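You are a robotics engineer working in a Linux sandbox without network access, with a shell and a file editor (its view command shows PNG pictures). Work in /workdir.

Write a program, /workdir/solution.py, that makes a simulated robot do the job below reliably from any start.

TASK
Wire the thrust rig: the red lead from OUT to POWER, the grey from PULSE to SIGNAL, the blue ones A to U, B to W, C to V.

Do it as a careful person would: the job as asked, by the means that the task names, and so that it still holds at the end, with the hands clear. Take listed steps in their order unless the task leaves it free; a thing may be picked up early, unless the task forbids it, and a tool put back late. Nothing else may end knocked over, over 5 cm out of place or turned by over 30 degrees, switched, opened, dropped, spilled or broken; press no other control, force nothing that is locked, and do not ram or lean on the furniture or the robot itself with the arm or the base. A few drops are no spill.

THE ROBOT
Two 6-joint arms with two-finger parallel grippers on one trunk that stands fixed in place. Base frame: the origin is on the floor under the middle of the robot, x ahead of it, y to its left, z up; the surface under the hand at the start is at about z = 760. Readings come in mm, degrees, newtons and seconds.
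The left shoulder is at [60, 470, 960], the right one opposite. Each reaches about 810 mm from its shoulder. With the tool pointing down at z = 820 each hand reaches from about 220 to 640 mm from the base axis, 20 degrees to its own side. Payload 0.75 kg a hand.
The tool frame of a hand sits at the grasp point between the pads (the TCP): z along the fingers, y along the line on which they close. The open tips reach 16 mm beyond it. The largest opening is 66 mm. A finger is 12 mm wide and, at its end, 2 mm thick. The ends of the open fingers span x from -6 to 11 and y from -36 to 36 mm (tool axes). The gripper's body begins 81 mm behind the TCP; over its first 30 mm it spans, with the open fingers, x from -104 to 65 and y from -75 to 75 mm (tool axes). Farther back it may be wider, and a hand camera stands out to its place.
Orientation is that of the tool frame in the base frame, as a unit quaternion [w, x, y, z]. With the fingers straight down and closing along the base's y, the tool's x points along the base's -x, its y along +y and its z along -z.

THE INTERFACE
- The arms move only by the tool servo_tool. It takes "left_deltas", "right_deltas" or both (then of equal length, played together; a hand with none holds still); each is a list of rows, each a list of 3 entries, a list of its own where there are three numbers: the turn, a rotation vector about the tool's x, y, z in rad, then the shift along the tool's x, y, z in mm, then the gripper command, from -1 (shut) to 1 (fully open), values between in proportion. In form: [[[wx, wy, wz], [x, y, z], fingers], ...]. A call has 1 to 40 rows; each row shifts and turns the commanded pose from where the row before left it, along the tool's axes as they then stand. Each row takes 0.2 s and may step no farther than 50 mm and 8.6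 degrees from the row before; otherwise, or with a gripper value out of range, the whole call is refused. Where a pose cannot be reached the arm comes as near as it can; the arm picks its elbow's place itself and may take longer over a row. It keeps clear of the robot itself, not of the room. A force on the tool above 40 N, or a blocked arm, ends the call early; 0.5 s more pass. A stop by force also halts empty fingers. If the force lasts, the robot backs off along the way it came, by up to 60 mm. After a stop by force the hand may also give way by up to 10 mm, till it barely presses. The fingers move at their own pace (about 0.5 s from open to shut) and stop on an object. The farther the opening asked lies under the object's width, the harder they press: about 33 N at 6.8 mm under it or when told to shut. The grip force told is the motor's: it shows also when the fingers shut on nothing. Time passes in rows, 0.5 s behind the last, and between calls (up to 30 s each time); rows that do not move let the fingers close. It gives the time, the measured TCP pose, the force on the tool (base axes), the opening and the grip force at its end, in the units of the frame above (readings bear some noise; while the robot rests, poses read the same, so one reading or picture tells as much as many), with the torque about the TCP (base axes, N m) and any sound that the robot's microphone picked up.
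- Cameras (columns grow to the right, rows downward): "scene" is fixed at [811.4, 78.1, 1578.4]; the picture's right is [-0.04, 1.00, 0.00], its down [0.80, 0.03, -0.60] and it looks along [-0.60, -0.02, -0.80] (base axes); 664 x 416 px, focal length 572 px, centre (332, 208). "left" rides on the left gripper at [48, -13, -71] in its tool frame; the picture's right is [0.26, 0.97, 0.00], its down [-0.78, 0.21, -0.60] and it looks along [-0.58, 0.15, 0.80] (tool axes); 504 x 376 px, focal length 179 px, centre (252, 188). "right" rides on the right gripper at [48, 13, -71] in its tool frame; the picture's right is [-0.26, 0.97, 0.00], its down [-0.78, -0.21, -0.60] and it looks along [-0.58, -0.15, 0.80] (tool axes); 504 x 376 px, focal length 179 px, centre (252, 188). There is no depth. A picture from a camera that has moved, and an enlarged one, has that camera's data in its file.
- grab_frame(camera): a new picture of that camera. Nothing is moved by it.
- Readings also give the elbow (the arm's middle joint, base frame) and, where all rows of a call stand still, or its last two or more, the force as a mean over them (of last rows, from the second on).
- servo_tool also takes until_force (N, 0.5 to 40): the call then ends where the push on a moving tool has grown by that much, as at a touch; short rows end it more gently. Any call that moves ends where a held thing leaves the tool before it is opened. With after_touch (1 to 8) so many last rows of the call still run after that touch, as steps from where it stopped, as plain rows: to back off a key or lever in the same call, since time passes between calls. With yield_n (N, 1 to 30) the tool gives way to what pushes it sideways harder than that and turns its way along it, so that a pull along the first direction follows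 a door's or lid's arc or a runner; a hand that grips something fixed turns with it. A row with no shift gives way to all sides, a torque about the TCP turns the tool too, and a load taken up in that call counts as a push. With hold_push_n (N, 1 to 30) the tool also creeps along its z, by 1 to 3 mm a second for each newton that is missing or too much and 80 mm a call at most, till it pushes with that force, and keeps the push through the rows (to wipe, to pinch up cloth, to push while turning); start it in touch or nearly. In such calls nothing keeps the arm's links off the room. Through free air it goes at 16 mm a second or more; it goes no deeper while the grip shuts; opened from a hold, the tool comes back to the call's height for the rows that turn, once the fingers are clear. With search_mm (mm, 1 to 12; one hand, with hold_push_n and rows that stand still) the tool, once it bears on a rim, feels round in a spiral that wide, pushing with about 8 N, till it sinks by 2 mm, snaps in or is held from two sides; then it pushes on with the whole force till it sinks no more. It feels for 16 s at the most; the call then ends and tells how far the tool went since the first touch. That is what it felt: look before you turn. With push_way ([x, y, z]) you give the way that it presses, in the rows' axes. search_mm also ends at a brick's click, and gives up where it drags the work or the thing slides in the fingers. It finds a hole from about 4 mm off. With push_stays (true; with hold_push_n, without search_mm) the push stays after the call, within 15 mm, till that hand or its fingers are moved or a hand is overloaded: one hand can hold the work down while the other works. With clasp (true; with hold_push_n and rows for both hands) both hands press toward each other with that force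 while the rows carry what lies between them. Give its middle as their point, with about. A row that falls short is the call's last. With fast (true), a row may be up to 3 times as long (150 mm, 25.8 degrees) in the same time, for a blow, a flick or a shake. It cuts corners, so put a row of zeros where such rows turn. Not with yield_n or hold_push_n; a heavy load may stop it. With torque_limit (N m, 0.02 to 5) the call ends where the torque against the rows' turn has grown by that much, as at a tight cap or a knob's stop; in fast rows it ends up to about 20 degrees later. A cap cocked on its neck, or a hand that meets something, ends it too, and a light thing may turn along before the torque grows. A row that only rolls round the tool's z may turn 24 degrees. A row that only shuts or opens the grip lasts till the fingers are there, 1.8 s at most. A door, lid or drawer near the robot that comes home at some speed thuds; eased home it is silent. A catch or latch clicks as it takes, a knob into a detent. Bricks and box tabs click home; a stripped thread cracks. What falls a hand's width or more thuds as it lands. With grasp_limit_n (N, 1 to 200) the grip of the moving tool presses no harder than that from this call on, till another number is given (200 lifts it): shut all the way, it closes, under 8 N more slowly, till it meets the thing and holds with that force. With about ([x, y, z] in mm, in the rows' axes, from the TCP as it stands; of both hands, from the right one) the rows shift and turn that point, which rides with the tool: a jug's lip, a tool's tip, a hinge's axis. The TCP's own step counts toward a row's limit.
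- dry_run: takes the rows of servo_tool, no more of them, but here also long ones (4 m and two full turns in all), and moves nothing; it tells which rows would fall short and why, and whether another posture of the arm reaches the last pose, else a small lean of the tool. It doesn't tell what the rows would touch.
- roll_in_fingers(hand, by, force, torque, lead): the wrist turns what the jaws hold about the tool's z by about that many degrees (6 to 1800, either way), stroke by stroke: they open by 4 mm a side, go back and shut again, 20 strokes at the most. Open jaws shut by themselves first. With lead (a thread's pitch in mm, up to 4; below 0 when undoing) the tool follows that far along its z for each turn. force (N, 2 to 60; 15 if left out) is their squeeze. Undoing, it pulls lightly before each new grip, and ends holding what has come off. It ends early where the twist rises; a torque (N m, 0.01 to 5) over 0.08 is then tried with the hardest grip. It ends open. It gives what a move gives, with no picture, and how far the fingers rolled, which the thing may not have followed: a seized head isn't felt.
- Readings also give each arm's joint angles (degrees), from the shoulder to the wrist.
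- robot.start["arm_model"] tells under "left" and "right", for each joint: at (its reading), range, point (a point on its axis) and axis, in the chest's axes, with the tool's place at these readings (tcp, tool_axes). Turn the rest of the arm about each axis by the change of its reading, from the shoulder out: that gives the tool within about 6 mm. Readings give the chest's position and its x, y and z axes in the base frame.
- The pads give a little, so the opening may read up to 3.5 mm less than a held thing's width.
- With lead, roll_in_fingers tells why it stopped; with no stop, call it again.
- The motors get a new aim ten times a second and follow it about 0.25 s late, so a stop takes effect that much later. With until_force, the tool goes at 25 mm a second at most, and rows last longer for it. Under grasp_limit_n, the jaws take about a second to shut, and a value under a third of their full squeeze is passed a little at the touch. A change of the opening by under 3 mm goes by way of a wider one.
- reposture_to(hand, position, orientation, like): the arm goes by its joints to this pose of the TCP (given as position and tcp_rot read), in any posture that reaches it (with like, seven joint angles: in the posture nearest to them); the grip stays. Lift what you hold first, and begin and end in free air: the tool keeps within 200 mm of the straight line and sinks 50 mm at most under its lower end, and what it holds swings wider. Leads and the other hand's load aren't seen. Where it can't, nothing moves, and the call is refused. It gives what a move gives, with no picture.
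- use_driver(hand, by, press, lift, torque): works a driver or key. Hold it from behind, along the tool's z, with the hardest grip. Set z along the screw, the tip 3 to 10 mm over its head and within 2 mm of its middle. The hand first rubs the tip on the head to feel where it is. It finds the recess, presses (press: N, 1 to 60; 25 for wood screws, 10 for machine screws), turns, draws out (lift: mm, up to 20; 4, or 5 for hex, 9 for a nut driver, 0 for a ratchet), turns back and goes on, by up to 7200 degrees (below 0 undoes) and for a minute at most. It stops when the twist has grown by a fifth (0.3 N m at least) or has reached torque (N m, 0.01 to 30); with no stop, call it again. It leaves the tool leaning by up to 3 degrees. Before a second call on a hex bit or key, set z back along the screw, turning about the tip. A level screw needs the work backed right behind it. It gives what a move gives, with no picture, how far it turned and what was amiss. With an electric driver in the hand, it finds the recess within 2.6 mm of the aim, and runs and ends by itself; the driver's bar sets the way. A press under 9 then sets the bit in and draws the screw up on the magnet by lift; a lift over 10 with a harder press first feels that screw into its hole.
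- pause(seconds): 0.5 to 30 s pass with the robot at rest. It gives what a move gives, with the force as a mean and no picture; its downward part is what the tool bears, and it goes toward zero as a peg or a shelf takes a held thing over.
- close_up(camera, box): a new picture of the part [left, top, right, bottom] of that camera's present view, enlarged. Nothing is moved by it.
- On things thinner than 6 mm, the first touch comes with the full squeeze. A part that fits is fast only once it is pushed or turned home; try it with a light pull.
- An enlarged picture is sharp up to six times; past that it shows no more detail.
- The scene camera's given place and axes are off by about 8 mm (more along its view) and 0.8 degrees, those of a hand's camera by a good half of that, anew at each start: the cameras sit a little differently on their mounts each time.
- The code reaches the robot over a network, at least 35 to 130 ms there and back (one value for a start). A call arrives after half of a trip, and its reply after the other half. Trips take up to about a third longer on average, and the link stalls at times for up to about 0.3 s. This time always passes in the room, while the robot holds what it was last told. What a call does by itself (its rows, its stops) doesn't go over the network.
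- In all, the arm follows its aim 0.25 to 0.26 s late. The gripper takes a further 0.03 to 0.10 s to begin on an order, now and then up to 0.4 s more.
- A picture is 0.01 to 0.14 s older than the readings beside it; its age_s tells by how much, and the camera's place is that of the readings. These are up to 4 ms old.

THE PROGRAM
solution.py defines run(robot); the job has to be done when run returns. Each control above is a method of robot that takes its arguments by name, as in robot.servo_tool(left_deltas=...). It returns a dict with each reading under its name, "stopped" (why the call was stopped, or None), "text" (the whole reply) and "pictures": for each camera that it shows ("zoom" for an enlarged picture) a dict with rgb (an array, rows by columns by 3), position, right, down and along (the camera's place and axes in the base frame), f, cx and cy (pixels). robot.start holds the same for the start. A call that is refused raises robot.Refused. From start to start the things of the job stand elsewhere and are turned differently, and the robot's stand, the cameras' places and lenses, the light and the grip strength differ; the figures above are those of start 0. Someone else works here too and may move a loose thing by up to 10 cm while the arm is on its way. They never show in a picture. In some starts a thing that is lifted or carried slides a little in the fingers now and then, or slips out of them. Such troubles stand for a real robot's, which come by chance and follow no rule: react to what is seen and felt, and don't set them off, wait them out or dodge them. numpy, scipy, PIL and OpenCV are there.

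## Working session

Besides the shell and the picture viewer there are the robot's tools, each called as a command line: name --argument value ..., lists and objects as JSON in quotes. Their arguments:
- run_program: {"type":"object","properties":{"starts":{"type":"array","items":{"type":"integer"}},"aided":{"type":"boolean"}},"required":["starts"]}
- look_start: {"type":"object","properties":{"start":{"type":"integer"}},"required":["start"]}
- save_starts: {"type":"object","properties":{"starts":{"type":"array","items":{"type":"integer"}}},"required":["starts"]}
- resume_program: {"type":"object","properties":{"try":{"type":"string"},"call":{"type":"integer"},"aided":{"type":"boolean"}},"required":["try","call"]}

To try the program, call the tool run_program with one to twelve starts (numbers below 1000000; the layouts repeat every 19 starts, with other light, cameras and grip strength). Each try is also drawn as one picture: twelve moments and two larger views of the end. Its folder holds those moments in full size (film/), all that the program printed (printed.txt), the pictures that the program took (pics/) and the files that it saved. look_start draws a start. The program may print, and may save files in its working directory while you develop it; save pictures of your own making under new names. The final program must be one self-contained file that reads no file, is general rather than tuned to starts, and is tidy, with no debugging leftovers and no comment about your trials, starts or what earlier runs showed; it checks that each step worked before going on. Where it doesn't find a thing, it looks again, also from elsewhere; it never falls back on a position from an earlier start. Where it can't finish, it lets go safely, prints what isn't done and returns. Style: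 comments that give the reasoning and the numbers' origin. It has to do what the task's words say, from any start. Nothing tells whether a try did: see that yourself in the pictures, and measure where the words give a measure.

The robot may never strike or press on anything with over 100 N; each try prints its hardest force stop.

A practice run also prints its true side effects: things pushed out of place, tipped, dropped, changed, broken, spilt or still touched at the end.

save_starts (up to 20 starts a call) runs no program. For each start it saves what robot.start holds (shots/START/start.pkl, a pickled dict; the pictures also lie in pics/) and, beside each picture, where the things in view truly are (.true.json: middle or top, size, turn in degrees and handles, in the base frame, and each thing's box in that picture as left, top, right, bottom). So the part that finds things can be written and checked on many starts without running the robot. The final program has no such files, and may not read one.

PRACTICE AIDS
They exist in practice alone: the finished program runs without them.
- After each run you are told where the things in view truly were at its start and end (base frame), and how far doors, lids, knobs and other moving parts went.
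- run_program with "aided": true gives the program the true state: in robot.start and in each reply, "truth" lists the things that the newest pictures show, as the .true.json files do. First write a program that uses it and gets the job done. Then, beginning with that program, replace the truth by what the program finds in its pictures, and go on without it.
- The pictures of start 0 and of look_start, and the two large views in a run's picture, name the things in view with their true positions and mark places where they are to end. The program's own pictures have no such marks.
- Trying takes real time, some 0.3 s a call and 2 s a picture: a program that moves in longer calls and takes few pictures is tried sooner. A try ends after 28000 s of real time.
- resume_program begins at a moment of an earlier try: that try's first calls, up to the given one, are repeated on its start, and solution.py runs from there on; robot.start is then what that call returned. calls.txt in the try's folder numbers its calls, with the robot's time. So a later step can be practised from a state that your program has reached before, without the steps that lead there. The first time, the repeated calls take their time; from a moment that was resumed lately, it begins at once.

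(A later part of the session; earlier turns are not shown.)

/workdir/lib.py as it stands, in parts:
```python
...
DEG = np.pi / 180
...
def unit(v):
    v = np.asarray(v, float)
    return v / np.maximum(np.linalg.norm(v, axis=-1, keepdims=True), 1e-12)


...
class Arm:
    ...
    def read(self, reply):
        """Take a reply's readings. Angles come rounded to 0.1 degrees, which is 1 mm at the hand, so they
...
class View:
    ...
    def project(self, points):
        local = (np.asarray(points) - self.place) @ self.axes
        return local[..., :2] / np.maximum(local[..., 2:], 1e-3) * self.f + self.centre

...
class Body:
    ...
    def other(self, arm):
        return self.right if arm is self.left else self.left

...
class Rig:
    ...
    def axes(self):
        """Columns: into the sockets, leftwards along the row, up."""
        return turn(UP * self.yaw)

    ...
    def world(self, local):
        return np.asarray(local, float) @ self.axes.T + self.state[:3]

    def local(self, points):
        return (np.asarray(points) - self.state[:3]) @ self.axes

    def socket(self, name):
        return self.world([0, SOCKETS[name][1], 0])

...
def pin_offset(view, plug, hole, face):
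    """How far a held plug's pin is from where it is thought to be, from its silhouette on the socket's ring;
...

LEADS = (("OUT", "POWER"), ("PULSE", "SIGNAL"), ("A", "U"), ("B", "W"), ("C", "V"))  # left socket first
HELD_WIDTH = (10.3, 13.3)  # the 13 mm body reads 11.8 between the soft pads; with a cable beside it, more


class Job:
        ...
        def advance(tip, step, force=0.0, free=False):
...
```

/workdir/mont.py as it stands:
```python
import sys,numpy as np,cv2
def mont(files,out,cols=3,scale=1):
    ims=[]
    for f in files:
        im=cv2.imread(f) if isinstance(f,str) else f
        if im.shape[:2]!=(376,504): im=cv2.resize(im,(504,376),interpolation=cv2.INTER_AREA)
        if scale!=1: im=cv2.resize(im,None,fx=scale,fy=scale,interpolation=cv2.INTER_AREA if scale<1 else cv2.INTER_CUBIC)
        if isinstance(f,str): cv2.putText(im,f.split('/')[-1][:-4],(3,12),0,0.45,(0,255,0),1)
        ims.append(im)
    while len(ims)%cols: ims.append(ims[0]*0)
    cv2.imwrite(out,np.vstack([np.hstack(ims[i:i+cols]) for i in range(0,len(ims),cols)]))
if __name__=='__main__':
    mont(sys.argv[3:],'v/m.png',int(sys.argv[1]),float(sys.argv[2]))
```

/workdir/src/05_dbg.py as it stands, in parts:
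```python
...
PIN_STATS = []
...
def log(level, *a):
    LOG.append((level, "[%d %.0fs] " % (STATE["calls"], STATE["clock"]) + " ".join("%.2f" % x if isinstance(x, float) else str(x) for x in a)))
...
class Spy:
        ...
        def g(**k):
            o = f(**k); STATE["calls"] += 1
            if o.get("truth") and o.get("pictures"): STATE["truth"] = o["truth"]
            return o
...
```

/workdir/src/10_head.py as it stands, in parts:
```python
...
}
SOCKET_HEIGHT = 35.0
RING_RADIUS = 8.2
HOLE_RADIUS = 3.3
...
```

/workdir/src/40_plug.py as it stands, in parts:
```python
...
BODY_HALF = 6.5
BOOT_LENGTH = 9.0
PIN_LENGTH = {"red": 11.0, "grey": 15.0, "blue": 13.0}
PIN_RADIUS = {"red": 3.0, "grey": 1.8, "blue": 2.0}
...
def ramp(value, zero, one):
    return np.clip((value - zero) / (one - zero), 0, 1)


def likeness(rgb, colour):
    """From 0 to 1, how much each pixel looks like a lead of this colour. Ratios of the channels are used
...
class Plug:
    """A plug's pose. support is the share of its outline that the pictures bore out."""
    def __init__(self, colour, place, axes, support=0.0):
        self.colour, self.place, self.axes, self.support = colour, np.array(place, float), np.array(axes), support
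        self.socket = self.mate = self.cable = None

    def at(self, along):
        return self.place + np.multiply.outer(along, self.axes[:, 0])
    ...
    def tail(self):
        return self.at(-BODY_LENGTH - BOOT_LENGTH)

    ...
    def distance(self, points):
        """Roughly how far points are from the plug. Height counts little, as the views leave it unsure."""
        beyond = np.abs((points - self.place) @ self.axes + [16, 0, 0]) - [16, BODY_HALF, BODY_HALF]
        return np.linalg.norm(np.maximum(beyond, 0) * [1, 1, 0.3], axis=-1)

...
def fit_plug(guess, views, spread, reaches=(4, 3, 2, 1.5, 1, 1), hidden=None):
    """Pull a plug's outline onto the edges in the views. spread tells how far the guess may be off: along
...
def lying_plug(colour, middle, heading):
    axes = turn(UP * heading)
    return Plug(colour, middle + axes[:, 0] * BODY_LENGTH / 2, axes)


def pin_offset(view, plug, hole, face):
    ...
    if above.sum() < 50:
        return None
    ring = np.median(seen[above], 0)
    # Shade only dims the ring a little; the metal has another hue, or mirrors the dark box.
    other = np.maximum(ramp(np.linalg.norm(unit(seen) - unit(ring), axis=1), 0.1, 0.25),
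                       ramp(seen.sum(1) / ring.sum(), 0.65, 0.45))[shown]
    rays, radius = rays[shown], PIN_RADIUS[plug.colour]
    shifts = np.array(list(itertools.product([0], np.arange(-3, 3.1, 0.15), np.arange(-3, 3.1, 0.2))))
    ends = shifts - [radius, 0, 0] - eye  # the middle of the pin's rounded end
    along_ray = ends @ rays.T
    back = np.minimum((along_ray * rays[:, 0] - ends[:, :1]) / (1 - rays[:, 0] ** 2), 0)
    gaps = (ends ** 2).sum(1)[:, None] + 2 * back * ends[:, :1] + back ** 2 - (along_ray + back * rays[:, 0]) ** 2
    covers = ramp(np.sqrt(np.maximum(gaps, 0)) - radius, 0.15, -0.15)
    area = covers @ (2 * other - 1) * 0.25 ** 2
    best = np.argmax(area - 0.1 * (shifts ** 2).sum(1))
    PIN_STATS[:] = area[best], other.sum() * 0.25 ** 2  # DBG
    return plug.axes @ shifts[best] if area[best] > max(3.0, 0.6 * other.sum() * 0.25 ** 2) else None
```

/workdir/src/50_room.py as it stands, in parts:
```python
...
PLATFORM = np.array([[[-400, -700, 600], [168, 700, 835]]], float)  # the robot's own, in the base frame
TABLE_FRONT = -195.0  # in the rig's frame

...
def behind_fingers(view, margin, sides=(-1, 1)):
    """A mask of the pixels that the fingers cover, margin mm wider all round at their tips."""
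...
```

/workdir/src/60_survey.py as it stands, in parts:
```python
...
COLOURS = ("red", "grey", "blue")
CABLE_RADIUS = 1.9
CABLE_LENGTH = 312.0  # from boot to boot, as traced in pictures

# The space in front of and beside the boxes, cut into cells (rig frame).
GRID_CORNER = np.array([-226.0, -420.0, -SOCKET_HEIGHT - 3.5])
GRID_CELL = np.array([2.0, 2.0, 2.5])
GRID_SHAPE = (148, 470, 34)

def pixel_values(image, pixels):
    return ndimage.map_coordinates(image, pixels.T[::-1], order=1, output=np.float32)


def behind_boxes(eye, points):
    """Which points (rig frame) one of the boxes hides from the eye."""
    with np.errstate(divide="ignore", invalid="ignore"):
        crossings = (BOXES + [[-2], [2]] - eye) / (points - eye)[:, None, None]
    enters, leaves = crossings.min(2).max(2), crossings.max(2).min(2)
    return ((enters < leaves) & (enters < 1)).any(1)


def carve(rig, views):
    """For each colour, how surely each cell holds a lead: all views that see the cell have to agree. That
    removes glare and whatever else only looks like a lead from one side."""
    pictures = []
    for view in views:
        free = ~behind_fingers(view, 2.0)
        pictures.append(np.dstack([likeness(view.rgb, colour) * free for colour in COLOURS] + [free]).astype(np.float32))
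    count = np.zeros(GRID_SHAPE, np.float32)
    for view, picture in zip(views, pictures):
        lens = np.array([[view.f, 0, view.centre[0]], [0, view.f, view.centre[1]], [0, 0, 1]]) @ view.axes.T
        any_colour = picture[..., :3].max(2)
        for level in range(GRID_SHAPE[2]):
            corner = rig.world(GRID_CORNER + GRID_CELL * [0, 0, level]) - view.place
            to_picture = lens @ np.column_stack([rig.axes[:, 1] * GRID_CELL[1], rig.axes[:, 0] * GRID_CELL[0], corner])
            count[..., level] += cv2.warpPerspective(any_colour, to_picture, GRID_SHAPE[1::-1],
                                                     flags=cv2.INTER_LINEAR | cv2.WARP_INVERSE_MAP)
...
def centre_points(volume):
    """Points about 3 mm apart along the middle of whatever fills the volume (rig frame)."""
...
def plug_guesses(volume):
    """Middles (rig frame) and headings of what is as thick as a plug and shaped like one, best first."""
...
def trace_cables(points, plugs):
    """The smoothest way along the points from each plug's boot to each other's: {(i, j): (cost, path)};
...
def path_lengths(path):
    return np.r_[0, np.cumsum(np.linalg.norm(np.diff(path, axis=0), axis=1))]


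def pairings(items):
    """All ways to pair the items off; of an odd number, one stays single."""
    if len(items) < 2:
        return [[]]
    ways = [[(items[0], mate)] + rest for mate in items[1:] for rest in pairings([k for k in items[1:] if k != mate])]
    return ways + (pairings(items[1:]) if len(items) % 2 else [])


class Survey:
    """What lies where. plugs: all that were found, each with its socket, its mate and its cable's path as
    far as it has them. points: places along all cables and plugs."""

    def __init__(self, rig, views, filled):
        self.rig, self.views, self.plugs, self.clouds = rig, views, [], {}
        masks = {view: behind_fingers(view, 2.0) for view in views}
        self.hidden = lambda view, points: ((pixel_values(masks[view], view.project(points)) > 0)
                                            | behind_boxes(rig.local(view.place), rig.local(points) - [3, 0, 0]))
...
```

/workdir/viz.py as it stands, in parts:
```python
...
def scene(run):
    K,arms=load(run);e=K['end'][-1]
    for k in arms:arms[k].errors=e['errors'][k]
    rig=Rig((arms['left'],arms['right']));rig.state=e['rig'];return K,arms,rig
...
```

```bash
cd /workdir && cat > /tmp/d.py <<'E'
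import sys,re;sys.path.insert(0,'/workdir')
from viz import *
for run in sorted(glob.glob('runs/012_*')):
    K,arms,rig=scene(run);L={}
    for l in open(run+'/log.txt'):
        m=re.match(r'1 \[(\d+) \d+s\] advance.*-> \[([^\]]*)\]',l)
        if m:L[int(m[1])]=np.array(m[2].split(),float)
    for h in K.get('near',[]):
        n=h['name']
        if ' ' in n or h['call']+1 not in L:continue
        p=[x for x in K['held'] if x['call']<h['call']][-1];f=p['s'] if p['s'].support>p['f'].support+.08 else p['f']
        v=h['v'];g=h['g'];d=pin_offset(v,g,rig.socket(n),rig.axes[:,1:].T)
        if d is None:continue
        t=(g.tip+d-rig.socket(n))@rig.axes;a=L[h['call']+1]
        print(run[14:],n,v.side[0],'seen',t.round(1),'then',(a+d@rig.axes).round(1),'IN' if a[0]>2.2 else '', 'elev %d'%(np.arcsin(unit(v.place-g.tip)[2])/DEG))
E
python3 /tmp/d.py
```

```text
0 OUT l seen [-4.2 -0.4 -1.8] then [ 3.1  0.4 -1.2] IN elev 43
0 OUT l seen [-2.7 -0.3 -1. ] then [ 3.9  0.2 -0.3] IN elev 40
0 POWER l seen [-3.5  0.3 -1.3] then [ 2.9  0.5 -2.7] IN elev 39
0 POWER l seen [-2.7  0.5 -1.1] then [ 2.5 -0.  -0.5] IN elev 40
0 A r seen [-3.8 -0.4 -1.1] then [ 2.6  0.2 -0.5] IN elev 34
0 U r seen [-2.7 -0.8 -0.3] then [ 3.2 -0.1 -0.2] IN elev 39
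0 B l seen [-2.4 -0.2  0.6] then [ 0.5 -1.9 -1.3]  elev 34
0 B l seen [-3.3  1.6 -1.2] then [ 0.8  0.4 -2.6]  elev 35
0 B l seen [-1.5 -0.1  0.7] then [ 2.2 -0.4  1.3] IN elev 35
1 OUT l seen [-2.9 -0.1 -0.9] then [ 3.1  0.  -1.2] IN elev 42
1 POWER l seen [-3.6  0.1 -1.7] then [ 3.1  0.2 -1.4] IN elev 41
1 PULSE l seen [-2.8  0.9 -1.8] then [-0.1 -0.4 -1.7]  elev 45
1 PULSE l seen [-2.9  2.  -1.3] then [ 0.1  1.3 -2.4]  elev 45
1 PULSE l seen [-3.   2.3 -1.1] then [ 1.3  0.3 -1. ]  elev 46
1 PULSE l seen [-3.6  1.8 -1.9] then [ 0.4  1.2 -3.3]  elev 47
1 PULSE l seen [-3.1  2.2 -2. ] then [ 0.8  1.5 -3. ]  elev 47
1 A r seen [-2.3  0.4 -2.4] then [ 0.8  1.4 -3. ]  elev 39
1 A r seen [-3.7  0.1 -2.3] then [ 1.7  0.9 -2. ]  elev 40
1 A r seen [-3.4 -0.4 -2.7] then [ 1.9  0.3 -2. ]  elev 40
1 A r seen [-2.5 -1.6 -2.7] then [ 1.   0.4 -6.4]  elev 40
1 A r seen [-3.9 -0.7 -3. ] then [ 1.5 -0.5 -1.7]  elev 40
1 A r seen [-2.9 -1.  -4. ] then [ 0.9  2.1 -3.6]  elev 40
1 A r seen [-4.1 -0.8 -1.8] then [ 3.1 -0.1 -0.9] IN elev 34
16 PULSE l seen [-3.5 -0.3 -0.7] then [ 3.6  0.5 -0.4] IN elev 38
16 U r seen [-3.4  0.4  1.4] then [ 4.  -0.  -0.2] IN elev 41
16 A l seen [-3.2 -0.4 -1.1] then [ 2.4  0.  -0.6] IN elev 33
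7 U r seen [-4.2 -0.3 -0.8] then [ 3.9  0.3 -0.4] IN elev 30
7 W r seen [-2.8  0.9 -1.1] then [ 3.2  0.2 -1.1] IN elev 43
7 B r seen [-4.6  0.  -0.5] then [ 2.5  0.2 -0.3] IN elev 35
```

```bash
cd /workdir && cat > /tmp/e.py <<'E'
import re,glob,numpy as np
np.set_printoptions(precision=2,suppress=True,linewidth=160)
rows=[]
for run in sorted(glob.glob('runs/012_*')):
    M={};A={}
    for l in open(run+'/log.txt'):
        m=re.match(r'2 \[(\d+) \d+s\] moved (\d+) \[([^\]]*)\] \[([^\]]*)\] \[([^\]]*)\]',l)
        if m:M[int(m[1])]=[np.array(m[k].split(),float) for k in(3,4,5)]
        m=re.match(r'1 \[(\d+) \d+s\] advance \[ *(-?\d+)',l)
        if m:A[int(m[1])]=int(m[2])
    for c,a in A.items():
        if a==-3 and c in M and c-1 in M and c-2 in M:rows.append([M[c-2],M[c-1],M[c]])
R=np.array([[np.concatenate(x) for x in r] for r in rows]);print(len(R))
for k in range(3):print('mean',R[:,k,:9].mean(0),'sd',R[:,k,:9].std(0))
for k in(0,1):print('corr',np.array([np.corrcoef(R[:,k,j],R[:,k+1,j])[0,1] for j in range(6)]))
print('signed',[(R[:,k,3:6]*R[:,k,9:12]).mean(0) for k in range(3)])
for r in R[:14]:print(r[:,3:6].T.ravel(),r[:,9].astype(int))
E
python3 /tmp/e.py
```

```text
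42
mean [-0.49  0.14 -0.09  0.03 -0.02  0.03  0.04  0.07 -0.06] sd [0.97 1.18 1.27 0.13 0.16 0.29 0.24 0.32 0.28]
mean [-0.19  0.    0.1   0.01  0.01 -0.06  0.07  0.09 -0.1 ] sd [1.16 1.18 0.99 0.15 0.19 0.29 0.19 0.16 0.2 ]
mean [-0.39  0.13 -0.17  0.03  0.04 -0.06  0.05  0.11 -0.04] sd [1.64 1.18 0.5  0.17 0.14 0.25 0.21 0.2  0.19]
corr [ 0.43  0.28  0.49  0.23  0.31 -0.19]
corr [ 0.59  0.56  0.03  0.54 -0.1  -0.16]
signed [array([-0.03, -0.02, -0.02]), array([-0.01,  0.01,  0.06]), array([-0.03,  0.04,  0.06])]
[ 0.01  0.02  0.17 -0.12 -0.1  -0.01 -0.06 -0.    0.17] [-1 -1 -1]
[ 0.22  0.18  0.06 -0.02  0.12  0.06  0.22 -0.05  0.  ] [-1 -1 -1]
[ 0.03  0.06 -0.04  0.05  0.06 -0.13  0.09 -0.23  0.07] [-1 -1 -1]
[-0.15  0.07 -0.11 -0.06  0.14  0.09  0.3  -0.22 -0.15] [-1 -1 -1]
[-0.03 -0.    0.07  0.14  0.15 -0.03 -0.3  -0.07  0.23] [-1 -1 -1]
[ 0.23 -0.16 -0.06  0.06  0.   -0.03 -0.09 -0.04  0.02] [-1 -1 -1]
[-0.12  0.02 -0.14 -0.18 -0.   -0.05  0.3  -0.07 -0.07] [-1 -1 -1]
[ 0.06  0.07 -0.15  0.12 -0.21  0.3  -0.18  0.46 -0.56] [-1 -1 -1]
[ 0.1   0.04 -0.03  0.11  0.14 -0.09 -0.05 -0.48  0.23] [-1 -1 -1]
[ 0.04  0.15 -0.12 -0.21 -0.15  0.33  0.52  0.26 -0.66] [-1 -1 -1]
[-0.08 -0.14  0.02 -0.04 -0.13 -0.02 -0.13  0.1  -0.14] [-1 -1 -1]
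[-0.   -0.07  0.08 -0.22  0.08  0.01  0.38 -0.23 -0.01] [-1 -1 -1]
[ 0.18  0.07 -0.03  0.1  -0.15  0.11 -0.12  0.31  0.01] [-1 -1 -1]
[-0.02  0.09 -0.07 -0.11  0.15 -0.03  0.22 -0.4   0.07] [-1 -1 -1]
```

```bash
cd /workdir && ls runs/013_start18/pics | grep -c png; python3 - <<'E'
def sub(f,a,b):
    s=open(f).read();assert s.count(a)==1,(f,a,s.count(a));open(f,'w').write(s.replace(a,b))
f='src/40_plug.py'
sub(f,'PIN_LENGTH = {"red": 11.0, "grey": 15.0, "blue": 13.0}','PIN_LENGTH = {"red": 10.5, "grey": 14.5, "blue": 12.5}')
sub(f,'ends = shifts - [radius, 0, 0] - eye','ends = shifts - [radius + 0.3, 0, 0] - eye')
sub(f,'''    covers = ramp(np.sqrt(np.maximum(gaps, 0)) - radius, 0.15, -0.15)
    area = covers @ (2 * other - 1) * 0.25 ** 2
    best = np.argmax(area - 0.1 * (shifts ** 2).sum(1))
    PIN_STATS[:] = area[best], other.sum() * 0.25 ** 2  # DBG
    return plug.axes @ shifts[best] if area[best] > max(3.0, 0.6 * other.sum() * 0.25 ** 2) else None
''','''    outside = np.sqrt(np.maximum(gaps, 0)) - radius
    area = ramp(outside, 0.15, -0.15) @ (2 * other - 1) * 0.25 ** 2
    best = np.argmax(area - 0.1 * (shifts ** 2).sum(1))
    fringe = other[np.abs(outside[best] - 0.9) < 0.5]
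    PIN_STATS[:] = area[best], fringe.mean() if len(fringe) else -1  # DBG
    return plug.axes @ shifts[best] if area[best] > 3 and fringe.mean() < 0.3 else None
''')
sub(f,'''    area = ramp(outside, 0.15, -0.15) @ (2 * other - 1) * 0.25 ** 2
    best = np.argmax(area - 0.1 * (shifts ** 2).sum(1))
    fringe = other[np.abs(outside[best] - 0.9) < 0.5]
    PIN_STATS[:] = area[best], fringe.mean() if len(fringe) else -1  # DBG
    return plug.axes @ shifts[best] if area[best] > 3 and fringe.mean() < 0.3 else None
''','''    area = ramp(outside, 0.15, -0.15) @ (2 * other - 1) * 0.25 ** 2
    spill = (np.abs(outside - 0.9) < 0.5) @ other * 0.25 ** 2
    best = np.argmax(area - spill - 0.1 * (shifts ** 2).sum(1))
    PIN_STATS[:] = area[best], spill[best]  # DBG
    return plug.axes @ shifts[best] if area[best] > 3 + 2 * spill[best] else None
''')
f='src/50_room.py'
sub(f,'TABLE_FRONT = -195.0  # in the rig\'s frame','TABLE_FRONT, TABLE_RIGHT = -198.0, -470.0  # its edges in the rig\'s frame')
f='src/60_survey.py'
sub(f,'[-226.0, -420.0,','[-230.0, -490.0,')
sub(f,'(148, 470, 34)','(150, 510, 34)')
sub(f,'''        pictures.append(np.dstack([likeness(view.rgb, colour) * free for colour in COLOURS] + [free]).astype(np.float32))
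''','''        red, grey, blue = (likeness(view.rgb, colour) * free for colour in COLOURS)
        # The varnish's sheen is greyish too, but stays warmer than a lead until its red channel is full.
        r, _, b = np.moveaxis(view.rgb.astype(np.float32), -1, 0)
        grey *= ramp((b + 8) / (r + 8), 0.78, 0.88) * ramp(r, 251, 243)
        pictures.append(np.dstack([red, grey, blue, free]).astype(np.float32))
''')
s=open(f).read();i=s.index('class Survey:')
s=s[:i]+'''def resample(path, along=None):
    """The points at these distances along a path; by default one every 3 mm."""
    lengths = path_lengths(path)
    along = np.linspace(0, lengths[-1], int(lengths[-1] / 3) + 1) if along is None else along
    return np.stack([np.interp(along, lengths, path[:, k]) for k in range(3)], -1)


class Survey:
    """What lies where. plugs: all that were found, each with its socket, its mate and its cable's path as
    far as it has them. points: places along all cables."""

    def __init__(self, rig, views, filled):
        self.rig, self.views, self.plugs = rig, views, []
        self.clouds = {}  # DBG
        masks = {view: behind_fingers(view, 2.0) for view in views}
        self.hidden = lambda view, points: ((pixel_values(masks[view], view.project(points)) > 0)
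                                            | behind_boxes(rig.local(view.place), rig.local(points) - [3, 0, 0]))
        points = []
        for colour, volume in carve(rig, views).items():
            plugs = self.find_plugs(colour, volume, filled)
            cloud = rig.world(centre_points(volume))
            self.clouds[colour] = cloud  # DBG
            if plugs:
                cloud = cloud[np.min([plug.distance(cloud) for plug in plugs], 0) > 2]
                self.pair(plugs, cloud)
            points += [plug.cable for k, plug in enumerate(plugs) if plug.mate not in plugs[:k]]
            # The cloud has phantoms between parallel cables, so it counts only if the traces are not complete.
            if sum(plug.traced for plug in plugs) < PLUG_COUNT[colour]:
                points.append(cloud[cKDTree(np.vstack(points + [np.zeros(3)])).query(cloud)[0] > 5])
            self.plugs += plugs
        self.points = np.vstack(points)

    def fit(self, guess, spread):
        views = sorted(self.views, key=lambda view: np.linalg.norm(view.place - guess.middle))[:5]
        return fit_plug(guess, views, spread, (3, 2, 2, 1.5, 1.5), self.hidden)

    def find_plugs(self, colour, volume, filled):
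        rig, plugs = self.rig, []
        for name in (name for name in SOCKETS if name in filled and SOCKETS[name][0] == colour):
            core = np.array([[x, SOCKETS[name][1] + y, 0] for x in (-6, -10, -14, -18, -22) for y in (-4, 0, 4)])
            share = ndimage.map_coordinates(volume, ((core - GRID_CORNER) / GRID_CELL).T, order=1).mean()
            if share > 0.3:
                plugs.append(Plug(colour, rig.socket(name), rig.axes, share))
                plugs[-1].socket = name
        loose = []
        for middle, heading, score in plug_guesses(volume):
            plug = self.fit(lying_plug(colour, rig.world(middle), heading + rig.yaw), [3, 3, 4, 5, 8, 10])
            support = plug.support
            if plug.middle[2] < rig.table + BODY_HALF + 2 and np.abs(plug.axes[2, :2]).max() < 9 * DEG:
                # As good as flat on the table, which is surer than what the pictures say of height and tilt.
                plug = lying_plug(colour, np.r_[plug.middle[:2], rig.table + BODY_HALF], plug.heading)
            plug.support = support
            plug.score = score  # DBG
            loose.append(plug)
        for plug in sorted(loose, key=lambda plug: -plug.support):
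            if plug.support > 0.3 and all(np.linalg.norm(plug.middle - other.middle) > 11 for other in plugs):
                plugs.append(plug)
        self.rejected = getattr(self, "rejected", []) + [p for p in loose if p not in plugs[:PLUG_COUNT[colour]]]  # DBG
        return plugs[:PLUG_COUNT[colour]]

    def pair(self, plugs, points):
        """Which plugs share a cable: the pairing whose traces are smooth, as long as a cable, and leave no
        cable over. Plugs that were put in as a pair are taken to be one unless the pictures clearly object."""
        traces = trace_cables(points, plugs)

        def cost(pairing):
            total, gaps = 0.0, np.full(len(points), np.inf)
            for i, j in pairing:
                total -= 100 * ((plugs[i].socket, plugs[j].socket) in LEADS)
                if (i, j) not in traces:
                    total += 200
                    continue
                bends, path = traces[i, j]
                total += min(bends + 12 * np.log1p(((path_lengths(path)[-1] - CABLE_LENGTH) / 12) ** 2), 200)
                gaps = np.minimum(gaps, cKDTree(path).query(points)[0])
            return total + 0.5 * (gaps > 9).sum()

        ranked = sorted(pairings(list(range(len(plugs)))), key=cost)
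        self.margin = cost(ranked[1]) - cost(ranked[0]) if len(ranked) > 1 else np.inf  # DBG
        mates = dict(ranked[0] + [pair[::-1] for pair in ranked[0]])
        for k, plug in enumerate(plugs):
            plug.mate = plugs[mates[k]] if k in mates else None
            plug.cable = resample(traces.get((k, mates.get(k)), traces.get((k, k), (0, plug.tail[None])))[1])
            plug.traced = (k, mates.get(k)) in traces and abs(path_lengths(plug.cable)[-1] - CABLE_LENGTH) < 30
            plug.bends = traces.get((k, mates.get(k)), [0])[0]  # DBG
'''
s=s.replace('''CABLE_RADIUS = 1.9
''','''PLUG_COUNT = {"red": 2, "grey": 2, "blue": 6}
CABLE_RADIUS = 1.9
''')
open(f,'w').write(s)
sub('src/40_plug.py','''        self.socket = self.mate = self.cable = None
''','''        self.socket = self.mate = self.cable = None
        self.traced = False
''')
sub('src/10_head.py','''SOCKET_HEIGHT = 35.0
''','''LEADS = (("OUT", "POWER"), ("PULSE", "SIGNAL"), ("A", "U"), ("B", "W"), ("C", "V"))  # left socket first
SOCKET_HEIGHT = 35.0
''')
E
cat > ed.py <<'E'
def sub(f,a,b):
    f='/workdir/src/'+f;s=open(f).read();assert s.count(a)==1,(f,a,s.count(a));open(f,'w').write(s.replace(a,b))
def between(f,a,b,new):
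    "replace from the start of a up to the start of b (None: the end)"
    f='/workdir/src/'+f;s=open(f).read();assert s.count(a)==1,(f,a,s.count(a));i=s.index(a);j=len(s) if b is None else s.index(b,i+1);open(f,'w').write(s[:i]+new+s[j:])
E
```

```text
90
```

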